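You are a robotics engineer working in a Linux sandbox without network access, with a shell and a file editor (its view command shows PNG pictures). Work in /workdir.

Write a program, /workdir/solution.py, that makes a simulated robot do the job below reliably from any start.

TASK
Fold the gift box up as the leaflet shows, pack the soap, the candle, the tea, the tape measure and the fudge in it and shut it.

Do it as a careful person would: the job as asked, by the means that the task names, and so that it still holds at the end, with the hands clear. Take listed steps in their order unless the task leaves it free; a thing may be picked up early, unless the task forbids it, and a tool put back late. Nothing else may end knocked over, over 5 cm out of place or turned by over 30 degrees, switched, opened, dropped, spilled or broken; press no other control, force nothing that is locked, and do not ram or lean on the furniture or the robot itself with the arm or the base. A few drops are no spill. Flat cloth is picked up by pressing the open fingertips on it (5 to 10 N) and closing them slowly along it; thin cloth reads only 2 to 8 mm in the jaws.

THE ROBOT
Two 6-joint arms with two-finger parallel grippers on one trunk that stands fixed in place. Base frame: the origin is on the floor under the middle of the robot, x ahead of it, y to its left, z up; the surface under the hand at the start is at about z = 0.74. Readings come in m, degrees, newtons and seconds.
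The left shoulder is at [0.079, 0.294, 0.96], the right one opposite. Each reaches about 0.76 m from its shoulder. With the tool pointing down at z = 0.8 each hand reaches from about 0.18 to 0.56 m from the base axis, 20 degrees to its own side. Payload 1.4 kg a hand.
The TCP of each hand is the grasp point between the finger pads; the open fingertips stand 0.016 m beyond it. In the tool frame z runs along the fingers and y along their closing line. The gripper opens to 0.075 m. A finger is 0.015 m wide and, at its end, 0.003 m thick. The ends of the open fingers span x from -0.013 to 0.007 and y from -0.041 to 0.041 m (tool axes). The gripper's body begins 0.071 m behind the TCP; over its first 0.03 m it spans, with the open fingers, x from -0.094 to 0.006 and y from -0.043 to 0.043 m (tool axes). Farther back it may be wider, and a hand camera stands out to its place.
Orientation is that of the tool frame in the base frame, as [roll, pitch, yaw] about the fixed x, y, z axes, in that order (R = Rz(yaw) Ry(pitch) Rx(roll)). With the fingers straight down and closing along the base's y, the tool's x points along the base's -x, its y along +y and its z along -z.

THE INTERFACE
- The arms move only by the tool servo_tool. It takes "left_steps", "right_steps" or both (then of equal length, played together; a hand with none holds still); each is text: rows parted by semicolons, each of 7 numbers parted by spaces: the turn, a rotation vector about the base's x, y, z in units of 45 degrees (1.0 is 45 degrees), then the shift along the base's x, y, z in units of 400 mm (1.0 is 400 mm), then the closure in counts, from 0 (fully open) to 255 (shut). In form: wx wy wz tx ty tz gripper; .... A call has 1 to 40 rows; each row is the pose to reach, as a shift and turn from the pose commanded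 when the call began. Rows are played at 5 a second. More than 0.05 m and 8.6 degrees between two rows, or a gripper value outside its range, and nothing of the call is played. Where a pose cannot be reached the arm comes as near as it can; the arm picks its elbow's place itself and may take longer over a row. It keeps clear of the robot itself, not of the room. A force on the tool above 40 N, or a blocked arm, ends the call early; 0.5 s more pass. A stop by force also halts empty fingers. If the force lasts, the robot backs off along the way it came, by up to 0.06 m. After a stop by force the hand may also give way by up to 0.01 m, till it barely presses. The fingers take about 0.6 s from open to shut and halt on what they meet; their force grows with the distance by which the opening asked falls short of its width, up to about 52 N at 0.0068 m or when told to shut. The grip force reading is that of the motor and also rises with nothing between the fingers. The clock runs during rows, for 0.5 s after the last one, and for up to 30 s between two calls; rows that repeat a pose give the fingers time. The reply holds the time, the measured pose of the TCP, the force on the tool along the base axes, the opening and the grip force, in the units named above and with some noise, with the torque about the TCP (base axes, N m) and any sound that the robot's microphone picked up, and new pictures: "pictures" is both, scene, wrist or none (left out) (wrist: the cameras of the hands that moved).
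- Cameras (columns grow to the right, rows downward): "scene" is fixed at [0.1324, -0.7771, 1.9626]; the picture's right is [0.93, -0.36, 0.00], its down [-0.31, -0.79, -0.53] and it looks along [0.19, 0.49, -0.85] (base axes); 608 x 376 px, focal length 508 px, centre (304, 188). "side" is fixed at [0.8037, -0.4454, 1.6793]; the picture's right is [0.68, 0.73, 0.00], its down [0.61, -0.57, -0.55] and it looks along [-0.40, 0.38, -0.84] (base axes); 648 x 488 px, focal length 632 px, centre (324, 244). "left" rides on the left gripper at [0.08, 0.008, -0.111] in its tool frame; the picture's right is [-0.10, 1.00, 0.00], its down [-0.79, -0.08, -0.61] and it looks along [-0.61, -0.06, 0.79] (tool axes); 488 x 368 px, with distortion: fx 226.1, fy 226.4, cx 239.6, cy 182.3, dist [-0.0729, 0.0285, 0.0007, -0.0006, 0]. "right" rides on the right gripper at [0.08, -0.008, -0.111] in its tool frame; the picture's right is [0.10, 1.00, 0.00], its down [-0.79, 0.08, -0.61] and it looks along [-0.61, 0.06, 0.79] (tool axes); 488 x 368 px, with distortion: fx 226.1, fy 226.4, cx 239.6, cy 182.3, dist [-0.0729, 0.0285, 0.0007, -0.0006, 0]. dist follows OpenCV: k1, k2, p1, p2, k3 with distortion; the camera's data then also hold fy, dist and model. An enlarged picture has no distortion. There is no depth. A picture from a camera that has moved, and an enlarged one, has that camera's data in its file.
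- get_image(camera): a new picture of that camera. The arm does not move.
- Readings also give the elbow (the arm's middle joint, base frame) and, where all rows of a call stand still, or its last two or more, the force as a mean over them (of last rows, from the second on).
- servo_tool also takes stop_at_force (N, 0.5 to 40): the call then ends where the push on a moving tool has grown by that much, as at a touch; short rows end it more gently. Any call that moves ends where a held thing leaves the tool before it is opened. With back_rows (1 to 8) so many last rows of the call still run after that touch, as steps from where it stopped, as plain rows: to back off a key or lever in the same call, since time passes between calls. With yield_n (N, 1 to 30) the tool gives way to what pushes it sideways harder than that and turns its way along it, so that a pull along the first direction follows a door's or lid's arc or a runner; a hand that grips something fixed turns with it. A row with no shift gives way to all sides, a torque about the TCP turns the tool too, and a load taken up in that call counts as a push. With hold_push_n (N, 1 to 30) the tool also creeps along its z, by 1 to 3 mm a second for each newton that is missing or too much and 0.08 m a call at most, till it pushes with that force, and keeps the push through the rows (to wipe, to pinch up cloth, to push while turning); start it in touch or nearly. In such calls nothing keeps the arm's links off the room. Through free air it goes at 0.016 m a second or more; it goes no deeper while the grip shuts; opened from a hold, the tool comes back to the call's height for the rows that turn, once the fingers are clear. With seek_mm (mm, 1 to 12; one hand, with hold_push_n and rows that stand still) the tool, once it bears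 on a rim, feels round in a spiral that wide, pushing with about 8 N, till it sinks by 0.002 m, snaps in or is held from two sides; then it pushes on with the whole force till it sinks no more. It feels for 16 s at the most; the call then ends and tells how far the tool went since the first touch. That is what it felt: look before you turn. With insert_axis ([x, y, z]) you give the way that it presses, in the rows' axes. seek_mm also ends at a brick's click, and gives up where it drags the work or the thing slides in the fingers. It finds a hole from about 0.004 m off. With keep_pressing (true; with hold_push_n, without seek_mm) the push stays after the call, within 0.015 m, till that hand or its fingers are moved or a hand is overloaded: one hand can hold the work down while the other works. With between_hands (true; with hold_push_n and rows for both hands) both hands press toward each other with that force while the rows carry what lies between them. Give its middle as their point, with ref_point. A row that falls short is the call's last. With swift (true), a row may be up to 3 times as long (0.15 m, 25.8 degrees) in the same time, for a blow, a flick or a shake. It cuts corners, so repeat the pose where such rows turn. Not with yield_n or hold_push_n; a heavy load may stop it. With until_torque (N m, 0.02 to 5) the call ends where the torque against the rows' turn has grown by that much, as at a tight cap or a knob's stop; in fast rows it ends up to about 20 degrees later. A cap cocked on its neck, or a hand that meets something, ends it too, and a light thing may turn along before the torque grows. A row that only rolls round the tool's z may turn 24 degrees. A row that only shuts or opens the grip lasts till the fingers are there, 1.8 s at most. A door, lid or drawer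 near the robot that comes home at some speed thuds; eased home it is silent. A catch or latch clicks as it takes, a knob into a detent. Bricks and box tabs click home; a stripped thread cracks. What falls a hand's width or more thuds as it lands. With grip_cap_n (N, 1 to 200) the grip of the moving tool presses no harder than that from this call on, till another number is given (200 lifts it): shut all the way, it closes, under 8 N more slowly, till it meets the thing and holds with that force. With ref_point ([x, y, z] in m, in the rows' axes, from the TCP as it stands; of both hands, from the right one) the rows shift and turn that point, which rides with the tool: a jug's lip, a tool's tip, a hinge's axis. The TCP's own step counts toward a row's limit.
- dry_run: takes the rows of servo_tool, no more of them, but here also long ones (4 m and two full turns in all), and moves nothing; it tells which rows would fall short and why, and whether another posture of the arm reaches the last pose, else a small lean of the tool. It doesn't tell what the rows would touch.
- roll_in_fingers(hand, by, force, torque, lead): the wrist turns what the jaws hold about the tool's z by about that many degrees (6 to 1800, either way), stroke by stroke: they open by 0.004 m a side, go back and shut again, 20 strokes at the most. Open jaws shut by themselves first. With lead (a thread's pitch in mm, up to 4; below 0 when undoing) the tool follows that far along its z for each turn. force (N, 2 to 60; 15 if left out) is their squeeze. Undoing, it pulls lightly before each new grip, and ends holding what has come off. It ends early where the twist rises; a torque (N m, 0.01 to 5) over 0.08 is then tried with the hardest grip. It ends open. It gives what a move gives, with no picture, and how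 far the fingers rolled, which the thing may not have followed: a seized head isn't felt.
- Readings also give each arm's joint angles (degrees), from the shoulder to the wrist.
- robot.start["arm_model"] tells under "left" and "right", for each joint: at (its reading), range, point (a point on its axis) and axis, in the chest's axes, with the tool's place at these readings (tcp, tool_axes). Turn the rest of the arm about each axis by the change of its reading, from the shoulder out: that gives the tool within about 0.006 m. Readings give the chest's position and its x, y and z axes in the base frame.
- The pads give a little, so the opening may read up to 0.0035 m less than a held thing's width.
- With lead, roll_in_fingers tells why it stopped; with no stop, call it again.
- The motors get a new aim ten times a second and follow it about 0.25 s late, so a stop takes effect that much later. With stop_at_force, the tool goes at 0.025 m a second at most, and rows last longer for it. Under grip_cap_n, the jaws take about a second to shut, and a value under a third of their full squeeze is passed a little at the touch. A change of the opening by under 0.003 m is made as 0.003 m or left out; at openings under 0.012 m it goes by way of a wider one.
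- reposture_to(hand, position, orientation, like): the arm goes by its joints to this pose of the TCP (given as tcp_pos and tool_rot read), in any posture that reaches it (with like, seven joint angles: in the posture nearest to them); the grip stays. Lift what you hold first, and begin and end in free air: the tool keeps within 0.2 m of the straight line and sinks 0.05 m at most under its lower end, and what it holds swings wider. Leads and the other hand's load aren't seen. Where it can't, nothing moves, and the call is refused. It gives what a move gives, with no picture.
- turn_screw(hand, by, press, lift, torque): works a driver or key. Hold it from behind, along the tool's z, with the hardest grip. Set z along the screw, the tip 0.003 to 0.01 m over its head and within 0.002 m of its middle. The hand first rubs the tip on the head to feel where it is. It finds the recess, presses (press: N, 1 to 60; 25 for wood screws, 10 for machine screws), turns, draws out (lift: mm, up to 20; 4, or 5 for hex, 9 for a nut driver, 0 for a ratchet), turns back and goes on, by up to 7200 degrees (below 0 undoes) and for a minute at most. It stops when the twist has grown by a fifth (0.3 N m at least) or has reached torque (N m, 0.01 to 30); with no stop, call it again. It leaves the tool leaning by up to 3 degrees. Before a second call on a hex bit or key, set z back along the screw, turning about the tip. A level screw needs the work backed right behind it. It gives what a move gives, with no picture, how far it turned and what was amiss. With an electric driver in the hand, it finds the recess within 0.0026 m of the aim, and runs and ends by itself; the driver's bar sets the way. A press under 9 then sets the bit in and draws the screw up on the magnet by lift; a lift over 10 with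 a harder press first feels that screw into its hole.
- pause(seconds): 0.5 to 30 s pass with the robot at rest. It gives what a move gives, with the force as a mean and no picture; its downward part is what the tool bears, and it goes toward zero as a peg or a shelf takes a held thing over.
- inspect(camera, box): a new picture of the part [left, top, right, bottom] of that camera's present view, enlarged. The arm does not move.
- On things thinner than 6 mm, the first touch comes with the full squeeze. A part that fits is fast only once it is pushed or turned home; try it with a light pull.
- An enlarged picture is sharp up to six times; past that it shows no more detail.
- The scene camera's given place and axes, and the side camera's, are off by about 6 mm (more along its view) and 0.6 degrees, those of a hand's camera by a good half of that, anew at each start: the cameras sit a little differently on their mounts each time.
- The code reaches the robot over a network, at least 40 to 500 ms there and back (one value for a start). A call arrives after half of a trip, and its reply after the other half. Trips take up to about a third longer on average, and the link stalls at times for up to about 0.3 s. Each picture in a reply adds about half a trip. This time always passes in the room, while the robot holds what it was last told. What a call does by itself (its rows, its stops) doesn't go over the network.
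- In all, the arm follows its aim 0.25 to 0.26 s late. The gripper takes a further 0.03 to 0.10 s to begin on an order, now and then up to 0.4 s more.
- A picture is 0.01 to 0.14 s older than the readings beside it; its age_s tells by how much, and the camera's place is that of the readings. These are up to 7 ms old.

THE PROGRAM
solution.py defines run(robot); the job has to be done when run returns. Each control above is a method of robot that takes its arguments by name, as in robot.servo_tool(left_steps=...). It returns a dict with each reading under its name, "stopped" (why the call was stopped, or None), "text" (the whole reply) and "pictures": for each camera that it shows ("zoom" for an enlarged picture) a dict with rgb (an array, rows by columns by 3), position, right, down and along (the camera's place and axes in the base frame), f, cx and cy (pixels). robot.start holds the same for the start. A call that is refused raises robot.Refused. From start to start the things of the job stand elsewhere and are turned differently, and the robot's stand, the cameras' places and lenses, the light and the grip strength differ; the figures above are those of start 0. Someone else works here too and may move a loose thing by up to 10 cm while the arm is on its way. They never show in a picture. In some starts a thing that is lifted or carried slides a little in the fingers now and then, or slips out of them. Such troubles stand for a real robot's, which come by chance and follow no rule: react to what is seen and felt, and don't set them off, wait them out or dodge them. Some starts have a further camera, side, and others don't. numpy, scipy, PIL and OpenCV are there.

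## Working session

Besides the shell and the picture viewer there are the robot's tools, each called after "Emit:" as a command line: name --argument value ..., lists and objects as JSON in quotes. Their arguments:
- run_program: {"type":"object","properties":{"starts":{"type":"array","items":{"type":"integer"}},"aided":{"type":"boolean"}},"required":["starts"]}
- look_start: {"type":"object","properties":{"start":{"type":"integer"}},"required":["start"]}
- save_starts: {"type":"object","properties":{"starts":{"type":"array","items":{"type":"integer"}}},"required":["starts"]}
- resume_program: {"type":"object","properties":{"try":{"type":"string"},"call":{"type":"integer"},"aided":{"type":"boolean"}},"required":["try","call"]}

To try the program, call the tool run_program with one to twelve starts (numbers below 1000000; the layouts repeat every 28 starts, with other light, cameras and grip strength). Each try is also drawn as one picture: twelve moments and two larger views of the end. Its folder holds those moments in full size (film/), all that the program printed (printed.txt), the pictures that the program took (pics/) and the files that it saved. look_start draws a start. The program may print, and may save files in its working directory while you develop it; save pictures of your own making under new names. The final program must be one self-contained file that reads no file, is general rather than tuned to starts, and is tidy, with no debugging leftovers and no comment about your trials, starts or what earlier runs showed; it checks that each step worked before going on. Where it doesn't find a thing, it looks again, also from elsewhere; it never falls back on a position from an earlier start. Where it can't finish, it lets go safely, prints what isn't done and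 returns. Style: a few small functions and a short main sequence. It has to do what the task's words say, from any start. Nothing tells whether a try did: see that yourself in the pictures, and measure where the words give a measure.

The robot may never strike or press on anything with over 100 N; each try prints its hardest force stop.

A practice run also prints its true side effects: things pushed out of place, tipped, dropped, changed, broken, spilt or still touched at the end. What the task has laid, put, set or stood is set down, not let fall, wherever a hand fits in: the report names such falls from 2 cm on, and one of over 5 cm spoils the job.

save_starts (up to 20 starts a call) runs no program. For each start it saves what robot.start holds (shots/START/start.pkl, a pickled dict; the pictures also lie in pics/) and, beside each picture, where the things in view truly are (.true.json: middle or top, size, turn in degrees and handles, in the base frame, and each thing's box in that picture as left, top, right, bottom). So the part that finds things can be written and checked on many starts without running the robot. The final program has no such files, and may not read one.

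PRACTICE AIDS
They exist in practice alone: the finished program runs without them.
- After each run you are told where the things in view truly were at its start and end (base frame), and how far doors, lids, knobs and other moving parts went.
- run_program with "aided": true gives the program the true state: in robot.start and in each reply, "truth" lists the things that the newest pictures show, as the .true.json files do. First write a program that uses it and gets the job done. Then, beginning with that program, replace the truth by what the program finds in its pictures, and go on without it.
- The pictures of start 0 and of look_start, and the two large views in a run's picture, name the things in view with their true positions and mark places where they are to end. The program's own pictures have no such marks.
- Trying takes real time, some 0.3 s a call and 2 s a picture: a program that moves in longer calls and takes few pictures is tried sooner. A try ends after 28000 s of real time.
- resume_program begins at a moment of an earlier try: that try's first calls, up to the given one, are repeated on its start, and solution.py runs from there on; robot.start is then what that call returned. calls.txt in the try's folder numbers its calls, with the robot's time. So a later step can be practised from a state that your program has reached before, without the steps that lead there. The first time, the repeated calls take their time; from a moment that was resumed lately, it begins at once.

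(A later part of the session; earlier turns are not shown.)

```bash
cd /workdir && cat dev/kin.py dev/rig.py
```

```text
import contextlib
import copy
import itertools
import re

import cv2
import numpy as np
from scipy.ndimage import generate_binary_structure, map_coordinates, minimum_filter
from scipy.spatial.transform import Rotation

# ---------------------------------------------------------------- poses (all of these take arrays of them)


def rot(axis, angle):
    c, s = np.cos(angle), np.sin(angle)
    k, i, j = {'x': (0, 1, 2), 'y': (1, 2, 0), 'z': (2, 0, 1)}[axis]
    R = np.zeros(np.shape(angle) + (3, 3))
    R[..., k, k], R[..., i, i], R[..., j, j], R[..., j, i], R[..., i, j] = 1, c, c, s, -s
    return R


def pose(p=(0, 0, 0), R=np.eye(3)):
    T = np.zeros(np.broadcast_shapes(np.shape(p)[:-1], np.shape(R)[:-2]) + (4, 4))
    T[..., :3, :3], T[..., :3, 3], T[..., 3, 3] = R, p, 1
    return T


def vec(*parts):
    return np.stack(np.broadcast_arrays(*parts), -1).astype(float)


def shift(x=0., y=0., z=0.):
    return pose(vec(x, y, z))


def spin(axis, degrees):
    return pose(R=rot(axis, np.radians(degrees)))


def planar(x, y, degrees):
    return shift(x, y) @ spin('z', degrees)


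def heading(T):
    return np.degrees(np.arctan2(T[..., 1, 0], T[..., 0, 0]))


def wrap(degrees, period=360):
    return (degrees + period / 2) % period - period / 2


def inv(T):
    R = np.swapaxes(T[..., :3, :3], -1, -2)
    return pose(-(R @ T[..., :3, 3:])[..., 0], R)


def apply(T, P):
    P = np.asarray(P, float)
    if P.ndim == 1:
        return T[..., :3, :3] @ P + T[..., :3, 3]
    return P @ np.swapaxes(T[..., :3, :3], -1, -2) + T[..., None, :3, 3]


def norm(v):
    return np.linalg.norm(v, axis=-1)


def rotvec(R):
    return Rotation.from_matrix(R).as_rotvec()


def twist(x):
    return pose(x[..., :3], Rotation.from_rotvec(x[..., 3:]).as_matrix())


def between(A, B, t):
    turn = Rotation.from_rotvec(t * rotvec(B[:3, :3] @ A[:3, :3].T)).as_matrix()
    return pose(A[:3, 3] + t * (B[:3, 3] - A[:3, 3]), turn @ A[:3, :3])


def apart(A, B):
    return np.array([norm(A[:3, 3] - B[:3, 3]), norm(rotvec(B[:3, :3] @ A[:3, :3].T))])


# ---------------------------------------------------------------- the arms' geometry

SIDE = {'left': 1, 'right': -1}
OTHER = {'left': 'right', 'right': 'left'}
SHOULDER = {hand: np.array([.06, .3 * side, .96]) for hand, side in SIDE.items()}
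LINKS = [('z', None), ('y', (.02, 0, 0)), ('y', (0, 0, .264)), ('y', (.245, 0, .06)), ('x', (0, 0, -.074)), ('z', (0, 0, 0))]
LIMITS = np.radians([[-148, -88, -88, -178, -88, -118], [148, 118, 85, -2, 88, 118]])
DOWN = spin('y', 180)
FLANGE = shift(-.044, 0, -.1663) @ DOWN
TIP = shift(.001, 0, .015)
MASSES = [(1, (0, 0, .13), 1.47), (2, (.12, 0, .054), .98), (3, (0, 0, -.054), .47), (4, (0, 0, -.01), .4), (5, (0, 0, -.07), .6)]


def joints(hand, reading):
    q, s = reading[hand + '_joint angles'], SIDE[hand]
    return np.radians([-s * q[0], q[1], q[3] - 90, q[4] - 90, s * (q[5] - 90), s * q[6]])


def frames(hand, q):
    T, out = np.eye(4), []
    for i, (axis, offset) in enumerate(LINKS):
        T = T @ pose(offset or SHOULDER[hand], rot(axis, q[..., i]))
        out.append(T)
    return out


def fk(hand, q):
    return frames(hand, q)[-1] @ FLANGE


def jacobian(hand, q):
    """How the fingertips shift and turn with each joint."""
    F = frames(hand, q)
    tip = (F[-1] @ FLANGE @ TIP)[..., :3, 3]
    axes = [T[..., :3, 'xyz'.index(link[0])] for T, link in zip(F, LINKS)]
    return np.stack([np.concatenate([np.cross(a, tip - T[..., :3, 3]), a], -1) for a, T in zip(axes, F)], -1)


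def ik(hand, T):
    """Joint angles for tool poses; where the arm is too short, it is stretched out."""
    W = T @ inv(FLANGE)
    x, y, z = np.moveaxis(W[..., :3, 3] - SHOULDER[hand], -1, 0)
    swing = np.arctan2(y, x)
    M = rot('z', -swing) @ W[..., :3, :3]
    pitch = np.arctan2(M[..., 0, 2], M[..., 2, 2])
    r, h = np.hypot(x, y) - .02 + .074 * np.sin(pitch), z + .074 * np.cos(pitch)
    upper, lower, d = .264, np.hypot(.245, .06), np.hypot(r, h)
    lift = np.pi / 2 - np.arctan2(h, r) - np.arccos(np.clip((upper ** 2 + d ** 2 - lower ** 2) / (2 * upper * d), -1, 1))
    fore = np.arctan2(.06, .245) - np.arctan2(h - upper * np.cos(lift), r - upper * np.sin(lift))
    return vec(swing, lift, fore - lift, pitch - fore, -np.arcsin(np.clip(M[..., 1, 2], -1, 1)), np.arctan2(M[..., 1, 0], M[..., 1, 1]))


def leeway(q):
    """How far (degrees) joint angles lie inside the arm's range, a straight elbow being its end."""
    return np.degrees(np.minimum(np.minimum(q - LIMITS[0], LIMITS[1] - q).min(-1), (q[..., 2] + 1.2) / 2))


def gravity_torque(hand, q):
    F, tau = frames(hand, q), np.zeros(6)
    for i, centre, mass in MASSES:
        p = apply(F[i], centre)
        for j in range(1, i + 1):
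            a, d = F[j][:3, 'xyz'.index(LINKS[j][0])], p - F[j][:3, 3]
            tau[j] += 9.81 * mass * (a[1] * d[0] - a[0] * d[1])
    return tau


# ---------------------------------------------------------------- moving the soft arms

STIFFNESS = np.array([80., 80, 80, 10, 10, 10])
PLAY = np.radians([.15, .06, 0, .05, .11, .15])
SAG = np.radians([0, .06, .05, .7, 1., 0])
DROOP = np.radians([0, .1, .25, 0, 0, 0])
FREE = np.zeros(6)
WIDE = .075


class Trouble(Exception):
    """A step did not go as it should."""


class Slipped(Trouble):
    """What lay between the jaws has left them."""


def down(force):
    return np.array([0, 0, -force, 0, 0, 0.])


def wrench(T, *forces):
    """Forces, as pairs of point and force, summed up about the fingertips."""
    return sum(np.r_[f, np.cross(p - T[:3, 3], f)] for p, f in forces)


def giving(hand, q, push):
    """How far the joints give under a push, and what part that is of the most that the robot lets them trail."""
    J = jacobian(hand, q)
    give = push @ J / STIFFNESS
    lag = (J @ give[..., None])[..., 0]
    return give, np.maximum(norm(lag[..., :3]) / .108, norm(lag[..., 3:]) / .31)


class Arm:
    """One arm. Poses are those of the fingertips, in a frame whose z = 0 is the table top."""

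    def __init__(self, hand, reading):
        self.hand, self.width = hand, WIDE
        self.stand, self.offset = shift(z=-.74), np.zeros(6)
        self.q = joints(hand, reading)
        self.restart()

    def restart(self):
        self.aim, self.sent = self.q.copy(), fk(self.hand, self.q)
        self.way = self.lead = self.push = self.trim = FREE
        self.goal = self.tip()

    def place(self, q):
        return self.stand @ fk(self.hand, q + self.offset) @ TIP

    def solve(self, T):
        return ik(self.hand, inv(self.stand) @ T @ inv(TIP)) - self.offset

    def correct(self, stand, offset):
        q, self.stand, self.offset = self.solve(self.goal), stand, offset
        self.goal = self.place(q)

    def bent(self):
        return self.q - PLAY * self.way + SAG * (gravity_torque(self.hand, self.q) - self.push @ jacobian(self.hand, self.q))

    def pressing(self, T, push):
        """Pushes that build up to the one given: the fingertips first sink straight in, so that they do not skid."""
        J = jacobian(self.hand, self.solve(T))
        sinking = np.linalg.solve(J / STIFFNESS @ J.T + 1e-7 * np.eye(6), down(.007))
        return [sinking / 2, sinking, *np.linspace(sinking, push, 5), push]

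    def tip(self):
        return self.place(self.bent())

    def command(self, T, push):
        """The pose to ask for, so that the joints, which trail and give, get to T and push so hard there."""
        q = self.solve(T)
        weight = gravity_torque(self.hand, q)
        q = q - SAG * weight + self.trim
        moves = abs(q - self.aim) > .001
        friction = np.radians([.26, .15 + .13 * abs(weight[1]), .95, .75, .62, .48])
        self.way = np.where(moves, np.sign(q - self.aim), self.way)
        self.lead = self.lead + np.clip(self.way - self.lead, *(np.array([-1, 1]) * (.7 if push.any() else 2)))
        self.aim, self.goal, self.push = np.where(moves, q, self.aim), T, push
        give, strain = giving(self.hand, self.aim, push)
        return fk(self.hand, np.clip(self.aim + self.lead * (friction + PLAY) - DROOP + give / max(1, strain), *LIMITS))

    def row(self, T, width):
        step = np.r_[rotvec(T[:3, :3] @ self.sent[:3, :3].T) / (np.pi / 4), (T - self.sent)[:3, 3] / .4]
        return ' '.join('%.5f' % v for v in step) + ' %d' % round(255 * np.clip(1 - width / WIDE, 0, 1))


class Rig:
    def __init__(self, robot):
        self.robot, self.now = robot, robot.start
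        self.arms = {hand: Arm(hand, self.now) for hand in SIDE}

    def take(self, reading):
        self.now = reading
        for hand, arm in self.arms.items():
            arm.q = joints(hand, reading)

    def wait(self, seconds):
        self.take(self.robot.pause(seconds=seconds))

    def opening(self, hand):
        return self.now[hand + '_grip_width']

    def force(self, hand):
        return np.array(self.now[hand + '_wrist_force'])

    def play(self, hand, path, **options):
        self.play_together({hand: path}, **options)

    def play_together(self, paths, **options):
        """One row for each (pose, opening, push) of the paths; rows that are too long are split."""
        arms = [self.arms[hand] for hand in paths]
        rows, last = [], [arm.sent for arm in arms]
        for steps in zip(*paths.values()):
            asked = [arm.command(T, push) for arm, (T, _, push) in zip(arms, steps)]
            n = 1 + int(np.max([apart(A, B) / (.048, .145) for A, B in zip(last, asked)]))
            rows += [[(between(A, B, (k + 1) / n), step[1]) for A, B, step in zip(last, asked, steps)] for k in range(n)]
            last = asked
        for k in range(0, len(rows), 40):
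            self.send(dict(zip(arms, zip(*rows[k:k + 40]))), options if k + 40 >= len(rows) else {})

    def send(self, rows, options):
        steps = {arm.hand + '_steps': '; '.join(arm.row(*row) for row in rows[arm]) for arm in rows}
        self.take(self.robot.servo_tool(**steps, **options))
        short = re.search(r'as far as the arm can: row (\d+)', self.now['text'])
        for arm, own in rows.items():
            arm.sent, arm.width = own[int(short[1]) - 1 if short else -1]
        if 'now the measured one' in self.now['text']:
            for arm in self.arms.values():
                arm.restart()
        if self.now['stopped'] or short and int(short[1]) < len(own):
            raise (Slipped if 'left the tool' in self.now['text'] else Trouble)(self.now['stopped'] or 'a move fell short')

    def line(self, hand, *stops, step=.03, width=None, push=FREE, hold=0):
        """The path that leads straight from one pose to the next."""
        arm, path = self.arms[hand], []
        for A, B in zip((arm.goal,) + stops, stops):
            n = 1 + int((apart(A, B) / (step, min(.12, step * 12))).max())
            path += [(between(A, B, (k + 1) / n), arm.width if width is None else width, push) for k in range(n)]
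        return path + path[-1:] * hold

    def move(self, hand, *stops, **how):
        self.play(hand, self.line(hand, *stops, **how))

    def settle(self, hand):
        """In free air, take out what the joints still lack of the goal."""
        arm = self.arms[hand]
        for _ in range(2):
            if (apart(arm.tip(), arm.goal) < (.0012, .012)).all():
                break
            lack = arm.solve(arm.goal) - arm.bent()
            arm.trim = arm.trim + np.where(abs(lack) > .0015, np.clip(lack, -.02, .02), 0)
            self.play(hand, [(arm.goal, arm.width, FREE)] * 2)

    def press(self, hand, T, push):
        """Set the fingertips down from just above a pose, and push there."""
        arm = self.arms[hand]
        self.play(hand, self.line(hand, T, step=.004) + [(T, arm.width, p) for p in arm.pressing(T, push)])

    def grip(self, hand, width, rows=3, **options):
        arm = self.arms[hand]
        self.play(hand, [(arm.goal, width, arm.push)] * rows, **options)
```

```bash
cd /workdir && cat dev/box.py dev/things.py dev/view.py dev/sight.py dev/find.py
```

```text
# ---------------------------------------------------------------- the box


def mirrored(points):
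    return [(-x, y) for x, y in points[::-1]]


def both(*points):
    return list(points) + mirrored(points)


# The flat blank in mm, x to the box's right and y toward the lid: parent, hinge, outward heading, outline.
PANELS = {
    'base': (None, (0, 0), 90, both((86.5, -91.7), (86.5, 91.6))),
    'FW': ('base', (0, -91.7), -90, both((88, -140.5), (88, -91.7))),
    'WT': ('FW', (0, -140.5), -90, both((85, -147.4), (87, -140.5))),
    'IW': ('WT', (0, -147.4), -90, both((32, -196), (33, -199), (64, -199), (65, -196), (81, -196), (84.5, -147.4))),
    'BW': ('base', (0, 91.6), 90, both((88, 91.6), (88, 140.7))),
    'LID': ('BW', (0, 140.7), 90, both((82, 140.7), (82, 313.6))),
    'LF': ('LID', (0, 313.6), 90, both((78, 313.6), (66, 354))),
    'RS': ('base', (86.5, 0), 0, [(86.5, -90), (135.6, -90), (135.6, 90), (86.5, 90)]),
    'RFE': ('RS', (112, -88), -90, [(90, -150), (124, -150), (134, -130), (134, -88), (90, -88)]),
    'RBE': ('RS', (112, 88), 90, [(90, 88), (134, 88), (134, 125), (124, 146), (90, 146)]),
    'RLW': ('LID', (82, 242), 0, [(82, 147), (96, 152), (110, 168), (122, 192), (122, 292), (82, 308)]),
}
PANELS.update({'L' + name[1:]: (parent.replace('RS', 'LS'), (-x, y), 180 - way, mirrored(shape))
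               for name, (parent, (x, y), way, shape) in PANELS.items() if name[0] == 'R'})
CARD = .003
HINGES = {name: planar(x / 1000, y / 1000, way - 90) @ shift(z=CARD / 2) for name, (_, (x, y), way, _) in PANELS.items()}
SHAPES = {name: apply(inv(HINGES[name]), vec(*np.transpose(p[3]) / 1000, CARD / 2)) for name, p in PANELS.items()}
WIDTH = dict({name: shape[:, 1].max() for name, shape in SHAPES.items()}, IW=.0486)
BALANCE = (0, .062, 0)
CREASE = .29


def folded(angles):
    """Each panel's frame in the box's: on its crease, x along that, y out along the panel, z to its inside."""
    out = {'base': HINGES['base']}
    for name, (parent, *_) in list(PANELS.items())[1:]:
        out[name] = out[parent] @ inv(HINGES[parent]) @ HINGES[name] @ spin('x', angles[name])
    return out


def rim(angles, step=.02, without=()):
    """Points along the edges of all panels."""
    return np.vstack([apply(T, np.linspace(a, b, 1 + int(norm(b - a) / step), endpoint=False))
                      for name, T in folded(angles).items() if name not in without
                      for a, b in zip(SHAPES[name], np.roll(SHAPES[name], -1, 0))])


# ---------------------------------------------------------------- the things to pack

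HEIGHT = .02


class Thing:
    """Size, corner radii, turn of symmetry, the top's colour against the wood's, grip force, and the place in the box with the hand's lean there."""

    def __init__(self, length, width, corners, alike, colour, squeeze, slot, border=0., bright=0.):
        self.length, self.width, self.corners, self.alike = length, width, np.broadcast_to(corners, 4), alike
        self.colour, self.squeeze, self.slot, self.border, self.bright = colour, squeeze, slot, border, bright
        self.radius = norm(self.outline()).max()

    def outline(self, grown=0., z=0.):
        """Evenly spaced points round the thing, so far outside it."""
        arcs = [shift(x * (self.length / 2 - r), y * (self.width / 2 - r)) @ spin('z', 90 * k + np.arange(0, 91, 30)) @ shift(r)
                for k, ((x, y), r) in enumerate(zip(((1, 1), (-1, 1), (-1, -1), (1, -1)), self.corners))]
        P = np.concatenate(arcs + arcs[:1])[:17, :2, 3]
        run = np.r_[0, np.cumsum(norm(np.diff(P, axis=0)))]
        return vec(*(np.interp(np.linspace(0, run[-1], 32, endpoint=False), run, c) * (1 + 2 * grown / size) for c, size in zip(P.T, (self.length, self.width))), z)


THINGS = {'tape measure': Thing(.05, .048, (.02, .01, .004, .012), 90, (.04, -.85, .1, .5), 14, (.048, .003, 0, 0)),
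          'candle': Thing(.054, .054, .027, 15, (-.15, .26, .09, .075), 14, (.007, .051, 90, 0), border=.004, bright=.95),
          'fudge': Thing(.072, .036, .001, 180, (.7, .22, .45, .25), 6, (.036, -.051, 0, -7)),
          'tea': Thing(.066, .048, .001, 180, (-.15, .14, .085, .07), 10, (-.04, -.045, 0, -7), bright=.85),
          'soap': Thing(.07, .045, .001, 180, (-.04, .55, .13, .18), 12, (-.049, .02, 90, 7), bright=.6)}


# ---------------------------------------------------------------- pictures


def white_balance(rgb):
    """Gains that make the table's wood come out grey."""
    smooth = cv2.blur(rgb.astype(np.float32), (7, 7)) + 1
    ratio = (smooth / smooth[..., 1:2]).reshape(-1, 3)
    wood = (ratio[:, 2] < .82 * np.percentile(ratio[:, 2], 85)) & (smooth[..., 1].ravel() > 50)
    return 1 / np.median(ratio[wood], 0)


def ramp(value, low, high):
    return np.clip((value - low) / (high - low), 0, 1)


def camera_pose(picture):
    return pose(picture['position'], Rotation.from_matrix(np.transpose([picture[k] for k in ('right', 'down', 'along')])).as_matrix())


class View:
    """A picture with its colours sorted: how teal, how wood-coloured and how bright each pixel is."""

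    def __init__(self, camera, picture, gains, q=None):
        self.camera, self.q, self.given, self.size = camera, q, camera_pose(picture), np.array(picture['rgb'].shape[1::-1])
        self.lens = np.array([[picture['f'], 0, picture['cx']], [0, picture.get('fy', picture['f']), picture['cy']], [0, 0, 1]])
        self.dist = np.array(picture.get('dist', np.zeros(5)), float)
        self.rgb = cv2.GaussianBlur(picture['rgb'].astype(np.float32) * gains, (0, 0), .7) + 2
        r, g, b = cv2.split(self.rgb)
        self.redness, self.blueness, self.green = np.log(r / g), np.log(b / g), g
        self.maps = cv2.merge([g - r, 1.38 * g - b, g])
        self.teal = ramp((g - r) / (g + 10), .25, .4)
        self.warm = ramp((1.38 * g - b) / (g + 60), .08, .16)

    def like(self, redness, blueness, red_spread, blue_spread):
        return ramp(np.hypot((self.redness - redness) / red_spread, (self.blueness - blueness) / blue_spread), 1.2, .8).astype(np.float32)

    def showing(self, thing):
        """How much each pixel has the colour of a thing's top."""
        wood = self.green[self.like(0, 0, .1, .13) > .5]
        bright = ramp(self.green / np.median(wood), thing.bright - .25, thing.bright) if len(wood) else 1
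        return cv2.GaussianBlur(cv2.morphologyEx(self.like(*thing.colour) * bright, cv2.MORPH_CLOSE, np.ones((3, 3))), (0, 0), .8)

    def project(self, C, P):
        x, y, z = np.moveaxis(apply(inv(C), P), -1, 0)
        x, y = (np.where(z > .02, v / np.maximum(z, .02), 9).clip(-9, 9) for v in (x, y))
        k1, k2, p1, p2, _ = self.dist
        r = np.minimum(x * x + y * y, 2.5)
        k = 1 + r * (k1 + r * k2)
        return vec(x * k + 2 * p1 * x * y + p2 * (r + 2 * x * x), y * k + 2 * p2 * x * y + p1 * (r + 2 * y * y)) * self.lens.diagonal()[:2] + self.lens[:2, 2]

    def rays(self, C, uv):
        xy = cv2.undistortPoints(np.float64(uv).reshape(-1, 1, 2), self.lens, self.dist)[:, 0]
        return np.c_[xy, np.ones(len(xy))] @ C[:3, :3].T


def sample(image, uv):
    """The image's values at these pixel positions; 0 outside it."""
    flat = np.zeros((1 + uv[..., 0].size // 1024, 1024, 2), np.float32)
    flat.reshape(-1, 2)[:uv[..., 0].size] = uv.reshape(-1, 2)
    values = cv2.remap(image, flat, None, cv2.INTER_LINEAR)
    return values.reshape((-1,) + image.shape[2:])[:uv[..., 0].size].reshape(uv.shape[:-1] + image.shape[2:])


# ---------------------------------------------------------------- fitting the box, and the robot's own errors, to pictures

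NAMES = list(PANELS)
STAND, SCENE, BOX, ANGLES, WOBBLE = slice(0, 3), slice(27, 33), slice(33, 36), slice(36, 36 + len(NAMES)), slice(-6, None)
OFFSET = {'left': slice(3, 9), 'right': slice(15, 21)}
MOUNT = {'left': slice(9, 15), 'right': slice(21, 27)}
SPREAD = np.r_[.015, .02, .02, ([.02, .02, .02, .04, .04, .04] + [.003, .003, .006] + [.007] * 3) * 2, [.015] * 3, [.015] * 3,
               .02, .02, 3, [.01] * len(NAMES), [.002] * 6]
RANGE = {'FW': 110, 'IW': 93, 'BW': 110, 'LID': 110}


def blank_map():
    """Which panel covers each half millimetre of the flat blank, counted from 1."""
    image = np.zeros((1400, 700), np.uint8)
    for k, name in enumerate(NAMES):
        cv2.fillPoly(image, [np.int32(np.round((np.array(PANELS[name][3]) + (175, 250)) * 2))], k + 1)
    return image


BLANK = blank_map()


def panel_at(P):
    i, j = (np.clip(np.round((P[..., k] + low) * 2000), 0, size - 1).astype(int) for k, low, size in ((1, .25, 1400), (0, .175, 700)))
    return BLANK[i, j].astype(int) - 1


def edge_marks(step=.005):
    """Points on the panels' edges: panel, place and direction in its frame, and whether the card is cut there."""
    marks = []
    for k, name in enumerate(NAMES):
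        for a, b in zip(SHAPES[name], np.roll(SHAPES[name], -1, 0)):
            n, along = int(norm(b - a) / step), (b - a) / norm(b - a)
            for p in a + np.outer((np.arange(n) + .5) / max(n, 1), b - a):
                marks.append((k, p, along, panel_at(apply(HINGES[name], p + .001 * np.cross(along, (0, 0, 1)))) < 0))
    return [np.array(part) for part in zip(*marks)]


MARK_PANEL, MARK_PLACE, MARK_ALONG, MARK_CUT = edge_marks()


def family(name):
    return [name] + [child for other in NAMES if PANELS[other][0] == name for child in family(other)]


def stand_pose(x):
    return shift(.3, 0, x[..., 0]) @ pose(R=rot('x', x[..., 1]) @ rot('y', x[..., 2])) @ shift(-.3, 0, -.74)


def panel_poses(x):
    angles = dict(zip(NAMES, np.moveaxis(x[..., ANGLES], -1, 0)))
    frames = folded({**angles, 'WT': angles['IW']})
    return planar(*np.moveaxis(x[..., BOX], -1, 0))[..., None, :, :] @ np.stack(np.broadcast_arrays(*frames.values()), -3)


class Sight:
    """A Kalman filter on the errors of the arms and cameras, the box's place and the angles of its creases."""

    def __init__(self, start):
        self.x, self.P = np.zeros(len(SPREAD)), np.diag(SPREAD ** 2)
        self.mounts = {hand: inv(fk(hand, joints(hand, start))) @ camera_pose(start['pictures'][hand]) for hand in SIDE}

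    def loosen(self, part, spread):
        self.P[part, part] += np.diag(np.broadcast_to(spread, self.x[part].shape) ** 2)

    def camera(self, view, x=None):
        x = self.x if x is None else x
        if view.camera == 'scene':
            at = pose(view.given[:3, 3] - (0, 0, .74))
            return at @ twist(x[..., SCENE] + x[..., WOBBLE] * (1, 1, 1, .3, .3, .3)) @ pose(R=view.given[:3, :3])
        q = view.q + x[..., OFFSET[view.camera]] + x[..., WOBBLE]
        return stand_pose(x) @ fk(view.camera, q) @ self.mounts[view.camera] @ twist(x[..., MOUNT[view.camera]])

    def edges(self, view, x, marks, face=None):
        """Where the marks show on the faces that look at the camera, the outward direction there, and which faces those are."""
        C, F = self.camera(view, x), panel_poses(x)
        if face is None:
            face = np.sign(((C[..., None, :3, 3] - F[..., :3, 3]) * F[..., :3, 2]).sum(-1))[..., MARK_PANEL[marks]]
        F = F[..., MARK_PANEL[marks], :3, :]
        P, along = F[..., 3] + face[..., None] * CARD / 2 * F[..., 2], 0
        for k in (0, 1):
            P, along = P + F[..., k] * MARK_PLACE[marks, k, None], along + F[..., k] * MARK_ALONG[marks, k, None]
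        uv = view.project(C, P)
        way = view.project(C, P + .001 * along) - uv
        return uv, way[..., ::-1] * (-1, 1) * (face / (norm(way) + 1e-9))[..., None], face

    def first_hit(self, view, x, uv):
        """The panel that is seen at each pixel, or -1."""
        C, F = self.camera(view, x), panel_poses(x)
        eye, rays = apply(inv(F), C[:3, 3])[:, None], view.rays(C, uv) @ F[:, :3, :3]
        depth = (np.sign(eye[..., 2]) * CARD / 2 - eye[..., 2]) / (rays[..., 2] + 1e-12)
        hits = panel_at(apply(np.array(list(HINGES.values())), eye + depth[..., None] * rays)) == np.arange(len(F))[:, None]
        return np.where((hits & (depth > 0)).any(0), np.where(hits & (depth > 0), depth, 9).argmin(0), -1)

    def in_view(self, view, x, without=()):
        """The marks where teal should be seen to end, and whether the table or only the card's cut edge lies beyond."""
        marks = np.flatnonzero(~np.isin(MARK_PANEL, [NAMES.index(name) for name in without]))
        uv, out, face = self.edges(view, x, marks)
        cut = ((self.edges(view, x, marks, -face)[0] - uv) * out).sum(-1) * MARK_CUT[marks]
        free = self.first_hit(view, x, uv + 3 * out) < 0
        keep = (self.first_hit(view, x, uv - 1.5 * out) == MARK_PANEL[marks]) & (free | (cut > 1.2))
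        keep &= ((uv > 4) & (uv < view.size - 5)).all(-1)
        return marks[keep], free[keep]

    def absorb(self, view, without=()):
        """Move the estimate till the marks lie on the picture's edges. Counts for each panel the marks that fit and those belied."""
        self.x[WOBBLE] = self.P[WOBBLE] = self.P[:, WOBBLE] = 0
        self.loosen(WOBBLE, SPREAD[WOBBLE])
        x, steps, known = self.x, np.sqrt(self.P.diagonal()) * 1e-3, np.linalg.inv(self.P)
        for shrink in (1, .7, .5, .3, .2, .1, .05, 0):
            marks, free = self.in_view(view, x, without)
            uv, out, face = self.edges(view, x, marks)
            H = ((self.edges(view, x + np.diag(steps), marks, face)[0] - uv) * out).sum(-1).T / steps
            reach = np.minimum(2 * np.sqrt((H @ self.P * H).sum(1)), 40) * shrink + 1.5
            miss, found = edge_near(view, uv, out, reach)
            step = 0 * x
            for _ in range(4):
                weight = found / (1.2 + reach / 1.5) ** 2 / (1 + ((miss - H @ step) / (.4 + reach / 4)) ** 2)
                P = np.linalg.inv(known + H.T * weight @ H)
                step = self.x - x + P @ (H.T @ (weight * (miss + H @ (x - self.x))))
            x = x + step
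        self.x, self.P = x, P
        fits = found & (abs(miss - H @ step) < 1.3)
        belied = ~fits & ((sample(view.warm, uv - 3 * out) > .7) | (free & (sample(view.teal, uv + 3 * out) > .7)))
        view.x, view.fits, view.belied = x, marks[fits], marks[belied]
        return np.array([np.bincount(MARK_PANEL[marks[which]], minlength=len(NAMES)) for which in (fits, belied)])

    def absorb_tips(self, views):
        """Learn how a hand's camera sits from where it shows the open fingertips."""
        def shown(x):
            return views[0].project(self.mounts[views[0].camera] @ twist(x[..., MOUNT[views[0].camera]]), [(.005, y, .016) for y in (-.0395, .0395)])
        image, uv = np.median([view.green for view in views], 0), shown(self.x)
        miss = ([tip_near(image, p) for p in uv] - uv).ravel()
        H = (shown(self.x + 1e-6 * np.eye(len(self.x))) - uv).reshape(-1, 4).T / 1e-6
        trust = np.linalg.inv(H @ self.P @ H.T + .16 * np.eye(4))
        log('  tips', miss, miss @ trust @ miss)
        if miss @ trust @ miss < 40:
            gain = self.P @ H.T @ trust
            self.x, self.P = self.x + gain @ miss, self.P - gain @ H @ self.P

    def scan(self, views, name):
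        """Set a crease to the angle at which the most of the edges beyond it show."""
        k, marks = ANGLES.start + NAMES.index(name), np.flatnonzero(np.isin(MARK_PANEL, [NAMES.index(part) for part in family(name)]))
        angles = np.arange(-4, RANGE.get(name, 150), .5 if name in ('IW', 'BW', 'LID') else 1)
        score = -4 * np.minimum(abs(angles - self.x[k]) / 25, 1)
        for view in views:
            X = np.tile(view.x, (len(angles), 1))
            X[:, ANGLES], X[:, k] = self.x[ANGLES], angles
            uv, out, _ = self.edges(view, X, marks)
            beyond = np.maximum(sample(view.warm, uv + out), sample(view.warm, uv + 2.5 * out))
            score += (sample(view.teal, uv - 2 * out) * beyond - sample(view.warm, uv - 2.5 * out)).sum(-1)
        self.x[k] = angles[score.argmax()]

    def expect(self, box, angles, slid):
        """Start from this guess at the box. What is known of the robot stays as it is."""
        self.x[BOX] = *box[:2, 3], heading(box)
        self.x[ANGLES] = [(angles['WT'] + angles['IW']) / 2 if name == 'IW' else angles[name] for name in NAMES]
        self.P = np.diag(SPREAD ** 2) * 1e-4
        self.loosen(BOX, (slid, slid, 250 * slid))
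        self.loosen(ANGLES, [0 if name in ('base', 'WT') else 2 if name in RANGE else 4 for name in NAMES])

    def follow(self, views, turned):
        """Fit the box by the panels that were left alone, find the turned ones, and fit it all together. True if the views bear it out."""
        P = self.P.copy()
        for view in views:
            self.absorb(view, [part for name in turned for part in family(name)])
        P[BOX, BOX] = np.diag([.003, .003, 1]) ** 2
        for _ in range(3):
            for name in turned:
                self.scan(views, name)
            self.P = P.copy()
            fits, belied = self.counts = sum(self.absorb(view) for view in views)
            turned = [name for name, good, bad in zip(NAMES, fits, belied) if bad > 4 + good / 3 and name not in ('base', 'WT')]
            if not turned:
                break
        return belied.sum() < .2 * fits.sum()


def edge_near(view, uv, out, reach):
    """How far outward of each point teal gives way to wood or a cut edge, and whether it does within reach."""
    s = np.arange(-np.ceil(1.5 * reach.max(initial=1)) - 5, np.ceil(1.5 * reach.max(initial=1)) + 5.1, .5)
    teal, yellow, green = np.moveaxis(sample(view.maps, uv[:, None] + s[:, None] * out[:, None]), -1, 0)

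    def at(values, d):
        return values[:, 10 + d:len(s) - 10 + d]
    light = at(green, -4) + 10
    drop = (at(teal, -2) - at(teal, 2)) / light
    real = (at(teal, -4) > .3 * light) & (np.max([at(yellow, d) for d in (2, 4, 6, 9)], 0) > .1 * light) & (at(green, 10) > 0)
    peak = real & (drop > .12) & (drop >= np.roll(drop, 1, 1)) & (drop >= np.roll(drop, -1, 1))
    s = s[10:-10]
    worth = np.where(peak & (abs(s) <= 1.5 * reach[:, None]), np.minimum(drop, .35) * np.exp(-(s / reach[:, None]) ** 2), 0)
    k, rows = worth.argmax(1).clip(1, len(s) - 2), np.arange(len(uv))
    a, b, c = (drop[rows, k + d] for d in (-1, 0, 1))
    return s[k] + .25 * np.clip((a - c) / np.minimum(a - 2 * b + c, -1e-6), -1, 1), worth.max(1, initial=0) > 0


def tip_near(image, uv):
    """The top of the dark wedge near a pixel."""
    X, Y = np.meshgrid(uv[0] + np.arange(-14, 14, .2), uv[1] + np.arange(-12, 20, .2))
    patch = sample(image, vec(X, Y))
    parts = cv2.connectedComponents(np.uint8(patch < (np.percentile(patch[-25:], 8) + np.median(patch[:50])) / 2))[1]
    finger = parts == parts[-1, patch[-1].argmin()]
    top = finger.any(1).argmax()
    return X[top:top + 10][finger[top:top + 10]].mean(), Y[top, 0]


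# ---------------------------------------------------------------- finding things on the table

RANDOM = np.random.default_rng(0)


def narrow(score, guesses, jitters, size):
    """The best (x, y, turn) and its score, by breeding ever closer guesses from the best ones."""
    for jitter in jitters:
        top = guesses[np.argsort(-score(planar(*guesses.T)))[:25]]
        guesses = np.vstack([top, np.repeat(top, 20, 0) + RANDOM.normal(size=(500, 3)) * (jitter, jitter, 57 * jitter / size)])
    scores = score(planar(*guesses.T))
    return guesses[scores.argmax()], scores.max()


def scatter(middle, spread, n):
    return middle + RANDOM.uniform(-1, 1, (n, 3)) * spread


def search_box(sight, view, spread):
    """The box pose that lays the most of the model's rim on teal."""
    inward = MARK_PLACE + .008 * np.cross((0, 0, 1), MARK_ALONG)
    P = apply(inv(planar(*sight.x[BOX])) @ panel_poses(sight.x)[MARK_PANEL], inward[:, None])[::8, 0]
    C, image = sight.camera(view), view.teal - view.warm
    return narrow(lambda B: sample(image, view.project(C, apply(B, P))).mean(-1), scatter(sight.x[BOX], spread, 10000), (.02, .01, .005, .002), .2)


def search_thing(job, views, name, xs, ys):
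    """Where on the table, near a 4 mm grid, a thing's top is best filled with its colour and set off from the rest, and how well (up to 1)."""
    thing, grid = THINGS[name], vec(*np.meshgrid(xs, ys), 0)
    shots = [(view, job.sight.camera(view), view.showing(thing)) for view in views]
    rings = np.vstack([thing.outline(grown - thing.border, z) for grown, z in ((-.002, HEIGHT), (-.006, HEIGHT), (.002, HEIGHT), (.007, HEIGHT), (.002, 0), (.007, 0))])

    def shades(P):
        return np.array([sample(mask, view.project(C, P)) for view, C, mask in shots])

    def possible(P):
        return (P[..., 0] > job.edge - .01) & (P[..., 1] > job.ends[0]) & (P[..., 1] < job.ends[1]) & (off_leaflet(job, P) > .025)

    def scores(T):
        inside, above, below = np.split(shades(apply(T, rings) + (0, 0, 1) * floor_under(job, T)[..., None, None]), 3, -1)
        return (inside - np.minimum(above, below)).mean(-1).clip(0) * possible(T[..., :3, 3])
    seen = shades(grid + (0, 0, HEIGHT)).sum(0)
    blobs = cv2.blur(seen, (9, 9)) - 1.3 * cv2.blur(seen, (23, 23)) - 99 * ~possible(grid)
    seeds = grid.reshape(-1, 3)[RANDOM.choice(np.argsort(-blobs.ravel())[:100], 600)]
    place, _ = narrow(lambda T: (scores(T) ** 2).sum(0), scatter(seeds, (.005, .005, 180), 600), (.004, .0015, .0005), thing.radius)
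    return planar(*place), scores(planar(*place)).max()


def floor_under(job, T):
    """The height of what a thing lies on: the card or the table."""
    return CARD * (panel_at((inv(job.box) @ T)[..., :3, 3]) == 0)


def on_table(sight, views, P):
    """For points of the table's plane, how many views more show wood there than something grey or white."""
    votes = 0
    for view in views:
        image = view.like(0, 0, .13, .16) - view.like(-.15, .3, .12, .11)
        image[int(.42 * len(image)):][view.green[int(.42 * len(image)):] < 75] = 0
        votes = votes + sample(image, view.project(sight.camera(view), P.reshape(-1, 3))).reshape(P.shape[:-1])
    return votes


def find_table(sight, views):
    """The table's near edge and its right and left end."""
    def start(axis, along, across):
        P = vec(*(along[:, None], across)[::1 - 2 * axis], 0)
        return along[np.argmin(np.cumsum(on_table(sight, views, P).sum(1)))]
    edge = start(0, np.arange(.1, .45, .002), np.arange(-.5, .5, .02))
    return edge, [start(1, side * np.arange(.9, .4, -.004), edge + np.arange(.04, .3, .01)) for side in (-1, 1)]


def find_leaflet(sight, views, edge):
    """The foot of the leaflet, with y away from the robot, and how well it stands out."""
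    foot = np.linspace(-.2, .2, 21)
    white, wood = vec(foot, .012, 0), np.vstack([vec(foot, -.012, 0), vec([[-.235], [.235]], np.linspace(0, .02, 6), 0).reshape(-1, 3)])

    def score(T):
        return on_table(sight, views, apply(T, wood)).clip(-1, 1).mean(-1) - on_table(sight, views, apply(T, white)).clip(-1, 1).mean(-1)
    place, fit = narrow(score, scatter((edge + .45, 0, -90), (.17, .45, 30), 6000), (.015, .006, .003), .2)
    return planar(*place), fit / 2
```

```bash
cd /workdir && cat dev/plan.py dev/look.py
```

```text
# ---------------------------------------------------------------- what is in the way

BOARD = np.array([[-.2, -.46, .83], [.187, .46, .9]])
SAFE = .085
TUCKED = np.radians([0, 0, 5, -35, 0, 0])


def hand_blocks(width):
    """The hand behind its fingertips, as blocks in their frame: slices of the wedge-shaped fingers, the body, the motor and the camera."""
    d, half = np.linspace(.021, .086, 6), max(.043, width / 2 + .033)
    wedge = np.stack([vec(-.003 - .9 * d, -width / 2 - .002 - .36 * d, -d), vec(.006, width / 2 + .002 + .36 * d, .013 - d)], 1)
    return np.r_[wedge, [[(-.095, -half, -.116), (.006, half, -.086)], [(-.076, -.031, -.215), (-.014, .031, -.116)], [(.06, -.024, -.155), (.108, .024, -.115)]]]


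def hand_points(width):
    return np.array([corner for block in hand_blocks(width)[[1, 3, 6, 7, 8]] for corner in itertools.product(*block.T)])


def outside(P, block):
    return norm(np.maximum(np.maximum(block[0] - P, P - block[1]), 0))


def arm_points(arm, q, width, as_read=False):
    """Balls that stand for the fingertips, the hand and the arm up to its elbow: centres and radii."""
    F = frames(arm.hand, q) if as_read else [arm.stand @ T for T in frames(arm.hand, q + arm.offset)]
    hand = apply(F[5] @ FLANGE @ TIP, np.vstack([[(0, width / 2, -.01), (0, -width / 2, -.01)], hand_points(width)]))
    links = [apply(F[4], [(0, 0, 0), (.05, 0, 0), (0, 0, .074)]), apply(F[2], [(.18, 0, .06), (.1, 0, .06), (0, 0, 0)])]
    return np.concatenate([hand] + links, -2), np.r_[np.zeros(hand.shape[-2]), .04, .038, .05, .045, .045, .05]


def off_leaflet(job, P):
    u, v, z = np.moveaxis(apply(inv(job.leaflet), P), -1, 0)
    return np.maximum(abs(u) - .22, .3 * z - v)


def off_things(job, P):
    """How far points lie from the things on the table, where they are low enough to meet them."""
    gap = np.ones(P.shape[:-1])
    for name, T in job.things.items():
        gap = np.minimum(gap, norm(P[..., :2] - T[:2, 3]) - THINGS[name].radius)
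    return np.where(P[..., 2] < .026, gap, 1)


def room(job, hand, q, width):
    """How far the arm keeps from the robot's board and the leaflet; below 0 too where it meets the table or a thing."""
    P, r = arm_points(job.arms[hand], q, width)
    gap = (off_leaflet(job, P) - .015 - r).min(-1)
    near = (P[..., 0] - r).min(-1) < BOARD[1, 0] + .05
    gap[near] = np.minimum(gap[near], (outside(arm_points(job.arms[hand], q[near], width, True)[0], BOARD) - r).min(-1))
    gap[gap <= 0] = -1
    return np.where(((P[..., 2] - r)[..., 2:].min(-1) < .002) | (off_things(job, P[..., 2:-6, :]).min(-1) < 0), -1, gap)


def between_arms(job, q):
    (A, ra), (B, rb) = (arm_points(job.arms[hand], q[hand], job.arms[hand].width) for hand in SIDE)
    return (norm(A[..., :, None, :] - B[..., None, :, :]) - ra[:, None] - rb).min((-1, -2))


def ease(job, hand, T, width=.03, force=0):
    """How freely the arm takes these poses and presses down there: the degrees left to its joints, or 2 mm of room for each."""
    q = job.arms[hand].solve(T)
    score = leeway(q)
    able = score > 0
    score[able] = np.minimum(score[able], room(job, hand, q[able], width) / .002 + 4)
    if force:
        give, strain = giving(hand, q[able], down(force))
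        score[able] = np.minimum(score[able], np.minimum(leeway(q[able] + give) + 2, 60 * (1.1 - strain)))
    return score


def clear_of_box(T, width, points):
    P = apply(inv(T), points)
    return min(outside(P, block).min() for block in hand_blocks(width))


def travel(job, hand, T, width=None, height=SAFE):
    """Go by the joints to a pose in free air, high over the table on the way and tucked in if need be."""
    arm = job.arms[hand]
    start, end = arm.solve(arm.goal), arm.solve(T)
    width = arm.width if width is None else width
    routes = []
    for via in ([], [np.r_[(start[0] + end[0]) / 2, TUCKED[1:]]], [np.r_[start[0], TUCKED[1:]], np.r_[end[0], TUCKED[1:]]]):
        stops = [start] + via + [end]
        Q = np.vstack([start] + [np.linspace(a, b, 2 + int(abs(b - a).max() / .1))[1:] for a, b in zip(stops, stops[1:])])
        for _ in range(12):
            P, r = arm_points(arm, Q, WIDE)
            Q[(P[..., 2] - r).min(-1) < height, 1] -= .025
        other = job.arms[OTHER[hand]]
        gap = np.minimum(room(job, hand, Q, WIDE), between_arms(job, {hand: Q, other.hand: other.q}) - .02)
        routes.append((min(gap.min(), gap[0], gap[-1], .03) - min(gap[0], gap[-1], .03) - .002 * len(via), Q))
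    Q = max(routes, key=lambda route: route[0])[1]
    arm.trim = FREE
    job.play(hand, [(P, width, FREE) for P in arm.place(Q)] + [(T, width, FREE)])


def rest(job, hand):
    arm = job.arms[hand]
    if arm.push.any():
        back_off(job, hand)
    T = arm.place(np.r_[SIDE[hand] * np.radians(60), TUCKED[1:]])
    if apart(T, arm.goal)[0] > .01:
        travel(job, hand, T)


def back_off(job, hand, width=None, by=0.):
    """Let off any push, open the jaws so far, draw them back and lift them over the box."""
    arm = job.arms[hand]
    width = arm.width if width is None else width
    easing = [(arm.goal, arm.width, arm.push * part) for part in (.6, .3, 0)] + [(arm.goal, width, FREE)]
    out = arm.goal @ shift(z=-by)
    above = shift(z=max(0, .07 - out[2, 3] + width / 2 * abs(out[2, 1]))) @ out
    job.play(hand, easing + job.line(hand, out, above, step=.015, width=width), grip_cap_n=200)


@contextlib.contextmanager
def attempt(job, hand, turned=(), slid=.008):
    """Try a move on the box. If the robot is stopped in it, lift the hands clear. Then see what it did."""
    try:
        yield
    except Trouble as trouble:
        log('trying again:', trouble)
        for own, arm in job.arms.items():
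            if arm.goal[2, 3] < .065:
                back_off(job, own, min(WIDE, job.opening(own) + .015))
    look_at_box(job, hand, turned, slid)


def upright(hand, p, yaw=None, lean=0., most=35, steady=False):
    """Fingers down on points p, leaning back toward the shoulder as far as the reach asks for; if steady, alike along a track."""
    d = p[..., :2] - SHOULDER[hand][:2]
    way = np.degrees(np.arctan2(d[..., 1], d[..., 0]))
    lean = np.clip((norm(d) - .43 + .5 * p[..., 2]) * 250, lean, most)
    lean = lean.max(0) if steady else lean
    return pose(p) @ spin('z', way) @ spin('y', -lean) @ spin('z', 0 if yaw is None else yaw - way) @ DOWN


# ---------------------------------------------------------------- where to have the box for a step


class Way:
    """One way to do a step: a hand, its key poses for any box poses, and the box's points that need the table under them."""

    def __init__(self, hand, poses, width=.03, cost=0., rests=(BALANCE,), forces=(), **how):
        self.hand, self.width, self.cost, self.rests, self.forces = hand, width, cost, rests, forces
        self.poses = poses if callable(poses) else lambda B: B[..., None, :, :] @ poses
        self.__dict__.update(how)

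    def score(self, job, B):
        able = np.flatnonzero(apply(B, self.rests)[..., 0].min(-1) > job.edge + .025)
        T = self.poses(B[able])
        for k in range(T.shape[1]):
            reached = leeway(job.arms[self.hand].solve(T[:, k])) > 0
            able, T = able[reached], T[reached]
        score = np.full(len(B), -99.)
        if len(able):
            eases = [ease(job, self.hand, P, self.width, force) for P, force in itertools.zip_longest(np.moveaxis(T, 1, 0), self.forces)]
            score[able] = np.where(np.min(eases, 0) > 0, np.min(eases, 0).clip(max=20) - self.cost, -99)
        return score


def imagined(job, **angles):
    """The job as it will be when these creases are folded."""
    job = copy.copy(job)
    job.angles = {**job.angles, **angles}
    return job


def best(job, ways):
    if not ways:
        raise Trouble('no way to do the next step')
    scores = [way.score(job, job.box[None])[0] for way in ways]
    return ways[np.argmax(scores)], max(scores)


def on_the_way(A, B, n=8, part=1):
    """Box poses from A to each of B, turning about the box's balance point."""
    t = np.linspace(0, part, n + 1)
    a, b = apply(A, BALANCE), apply(B, BALANCE)[..., None, :]
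    p = a + t[:, None] * (b - a)
    return planar(p[..., 0], p[..., 1], heading(A) + t * wrap(heading(B) - heading(A))[..., None]) @ shift(y=-BALANCE[1])


def lies_well(job, B):
    P = apply(B, rim(job.angles, .06))
    return ((apply(B, BALANCE)[..., 0] > job.edge + .045) & (off_leaflet(job, P).min(-1) > .03)
            & (off_things(job, P * (1, 1, 0)).min(-1) > .015) & (P[..., 0].min(-1) > .08) & (P[..., 1].min(-1) > job.ends[0]) & (P[..., 1].max(-1) < job.ends[1]))


def in_both_hands_reach(job, B):
    base, lid = apply(B, (0, 0, 0)), apply(B, (0, .227, 0))
    return (norm((base - SHOULDER[job.front])[..., :2]) < .61) & (norm((lid - SHOULDER[OTHER[job.front]])[..., :2]) < .63) & (lid[..., 0] > job.edge + .01)


def find_spot(job, steps):
    """The box pose near the present one that suits all these steps best, as do the poses round it, and how well."""
    x, y, turn = np.meshgrid(job.edge + np.arange(.04, .33, .018), np.arange(-.3, .31, .025), job.square + np.arange(-80, 81, 8))
    B = planar(x.ravel(), y.ravel(), turn.ravel()) @ shift(y=-BALANCE[1])
    grips = wall_grips(job)
    score = np.where(True if grips else in_both_hands_reach(job, B), np.full(len(B), 12.), -99)
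    score[score > 0] -= 99 * ~lies_well(job, B[score > 0])
    for ways in steps + [grips] * bool(grips):
        top = np.full(len(B), -99.)
        for way in sorted(ways, key=lambda way: way.cost):
            left = (score > 0) & (top < np.minimum(score, 20 - way.cost))
            top[left] = np.maximum(top[left], way.score(job, B[left]))
        score = np.minimum(score, top)
    around = minimum_filter(score.clip(-3).reshape(x.shape), footprint=generate_binary_structure(3, 1)).ravel()
    score = np.where(score > 0, (score + around) / 2, -99)
    far = norm(apply(B, BALANCE) - apply(job.box, BALANCE)) + abs(wrap(heading(B) - heading(job.box))) * .003
    top = np.argsort(20 * far - score)[:200]
    k = top[np.argmax((score - 20 * far)[top] - 50 * ~lies_well(job, on_the_way(job.box, B[top])[:, 3:]).all(-1))]
    return B[k], score[k]


# ---------------------------------------------------------------- looking


def picture(job, camera, about=None):
    """A new view from a camera; of the scene camera, enlarged round these points if any are given."""
    if about is None:
        shot = job.robot.get_image(camera=camera)['pictures'][camera]
    else:
        uv = job.scene.project(job.sight.camera(job.scene), about)
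        corners = np.clip([uv.min(0) - 12, uv.max(0) + 12], 0, job.scene.size).ravel()
        shot = job.robot.inspect(camera=camera, box=[int(v) for v in corners])['pictures']['zoom']
    if camera not in job.gains:
        job.gains[camera] = white_balance(shot['rgb'])
    view = View(camera, shot, job.gains[camera])
    if camera in SIDE:
        view.q = ik(camera, view.given @ inv(job.sight.mounts[camera])) + job.arms[camera].bent() - job.arms[camera].q
    keep_view(job, view, shot)
    return view


def swing_arms(job, degrees):
    """Swing both arms, tucked up high, so far out to their sides."""
    job.play_together({hand: [(T, WIDE, FREE) for T in arm.place(np.linspace(arm.solve(arm.goal), np.radians([SIDE[hand] * degrees, 0, -8, -6, 0, 0]), 7))]
                       for hand, arm in job.arms.items()})


def calibrate(job, view):
    """Learn from a view of the flat blank how the arm and the camera are off. If the blank has been moved, it is sought anew."""
    sight = job.sight
    before = sight.x.copy(), sight.P.copy()
    for lost in (False, True):
        if lost:
            sight.x[BOX] = search_box(sight, view, (.15, .15, 40))[0]
            sight.loosen(BOX, (.02, .02, 3))
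        fits, belied = sight.absorb(view).sum(1)
        log('  cal', view.camera, fits, belied, sight.x[BOX], 'wob', np.round(sight.x[WOBBLE] * 1000, 1))
        if belied <= .15 * fits:
            break
        sight.x, sight.P = before[0].copy(), before[1].copy()
    job.box = planar(*sight.x[BOX])
    for hand, arm in job.arms.items():
        arm.correct(stand_pose(sight.x), sight.x[OFFSET[hand]].copy())


def viewpoints(job, hand, view, count=6):
    """Hand poses, as unlike each other as can be, from which the camera sees much of the blank's edge."""
    arm, n = job.arms[hand], 3000
    p = apply(job.box, BALANCE) + RANDOM.uniform((-.3, -.35, .085), (.1, .35, .17), (n, 3))
    T = upright(hand, p) @ spin('x', RANDOM.uniform(-30, 30, n)) @ spin('y', RANDOM.uniform(-25, 25, n)) @ spin('z', RANDOM.uniform(-100, 100, n))
    T = T[ease(job, hand, T, WIDE) > 9]
    uv = view.project(T @ inv(TIP) @ job.sight.mounts[hand], apply(job.box, rim(job.angles))[panel_at(rim(job.angles) * 1.04) < 0])
    shown = ((uv > 10) & (uv < (478, 165))).all(-1).sum(-1)
    T = T[shown >= .55 * shown.max()]
    q, chosen = arm.solve(T), [0]
    for _ in range(count):
        chosen.append(norm((q[:, None] - q[chosen]) * (1.5, 2, 2, 1.5, 1.5, 1)).min(1).argmax())
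    chosen, here = chosen[1:], arm.q
    while chosen:
        k = chosen.pop(abs(q[chosen] - here).max(1).argmin())
        here = q[k]
        yield T[k]


def look_round(job):
    """Views of the whole table: from both hands, high up, and from the scene camera with the arms out of its way."""
    views = []
    for degrees in (5, -32, 45):
        swing_arms(job, degrees)
        views += [picture(job, hand) for hand in SIDE]
    swing_arms(job, 75)
    job.scene = picture(job, 'scene')
    return [job.scene] + views


def search_table(job, views, name):
    T, fit = search_thing(job, views, name, job.edge + np.arange(-.02, .65, .004), np.arange(*job.ends, .004))
    log('  found', name, I_(T[:2, 3] * 1000), '%.0f fit %.2f' % (heading(T), fit))
    if fit < .4:
        raise Trouble('the %s is nowhere to be seen' % name)
    return T


def survey(job):
    """Find the blank, the table, the leaflet and the things, and calibrate both arms on the blank."""
    sight, views = job.sight, look_round(job)
    sight.x[BOX] = .45, 0, 0
    for view in views[:5]:
        sight.x[BOX], fit = search_box(sight, view, (.3, .45, 180))
        if fit > .85:
            break
    else:
        raise Trouble('the flat box is nowhere to be seen')
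    for view in views[:5]:
        calibrate(job, view)
    for hand in SIDE:
        job.edge, job.ends = find_table(sight, views[1:])
        job.leaflet, _ = find_leaflet(sight, views[1:5], job.edge)
        own = [view for view in views if view.camera == hand]
        for T in viewpoints(job, hand, own[0]):
            travel(job, hand, T)
            own.append(picture(job, hand))
            calibrate(job, own[-1])
        sight.absorb_tips(own)
        rest(job, hand)
    calibrate(job, picture(job, 'scene', apply(job.box, rim(job.angles))))
    sight.x[WOBBLE] = 0
    job.things = {name: search_table(job, views, name) for name in THINGS}
    job.square = 180 if abs(heading(job.box)) > 90 else 0
    job.front = 'left' if job.square else 'right'


def look_at_box(job, hand, turned=(), slid=.008):
    """See where the box is and how it is folded, after a move that was to turn these panels and may have slid it so far."""
    sight = job.sight
    views = [picture(job, 'scene', apply(job.box, rim(job.angles))), picture(job, hand)]
    sight.expect(job.box, job.angles, slid)
    if slid > .01:
        sight.x[BOX] = search_box(sight, views[0], (2 * slid, 2 * slid, 15))[0]
    job.seen = sight.follow(views, turned)
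    sight.x[WOBBLE] = 0
    job.box = planar(*sight.x[BOX])
    job.angles.update(zip(NAMES, sight.x[ANGLES]), WT=sight.x[ANGLES][NAMES.index('IW')])


def look_for(job, name, hand):
    """See where a thing is now. True if the hand could stay where it is, False if the thing had to be sought from all round."""
    before, near = job.things[name], np.arange(-.14, .14, .004)
    views = [picture(job, hand)]
    if job.arms[hand].goal[2, 2] > -.9:
        views.append(picture(job, 'scene', apply(before, THINGS[name].outline(.11))))
    T, fit = search_thing(job, views, name, before[0, 3] + near, before[1, 3] + near)
    log('  sees %.2f' % fit)
    if fit < .55:
        for own in SIDE:
            rest(job, own)
        T = search_table(job, look_round(job), name)
    job.things[name] = planar(*T[:2, 3], heading(before) + wrap(heading(T) - heading(before), THINGS[name].alike) * (THINGS[name].alike > 15))
    return fit >= .55
```

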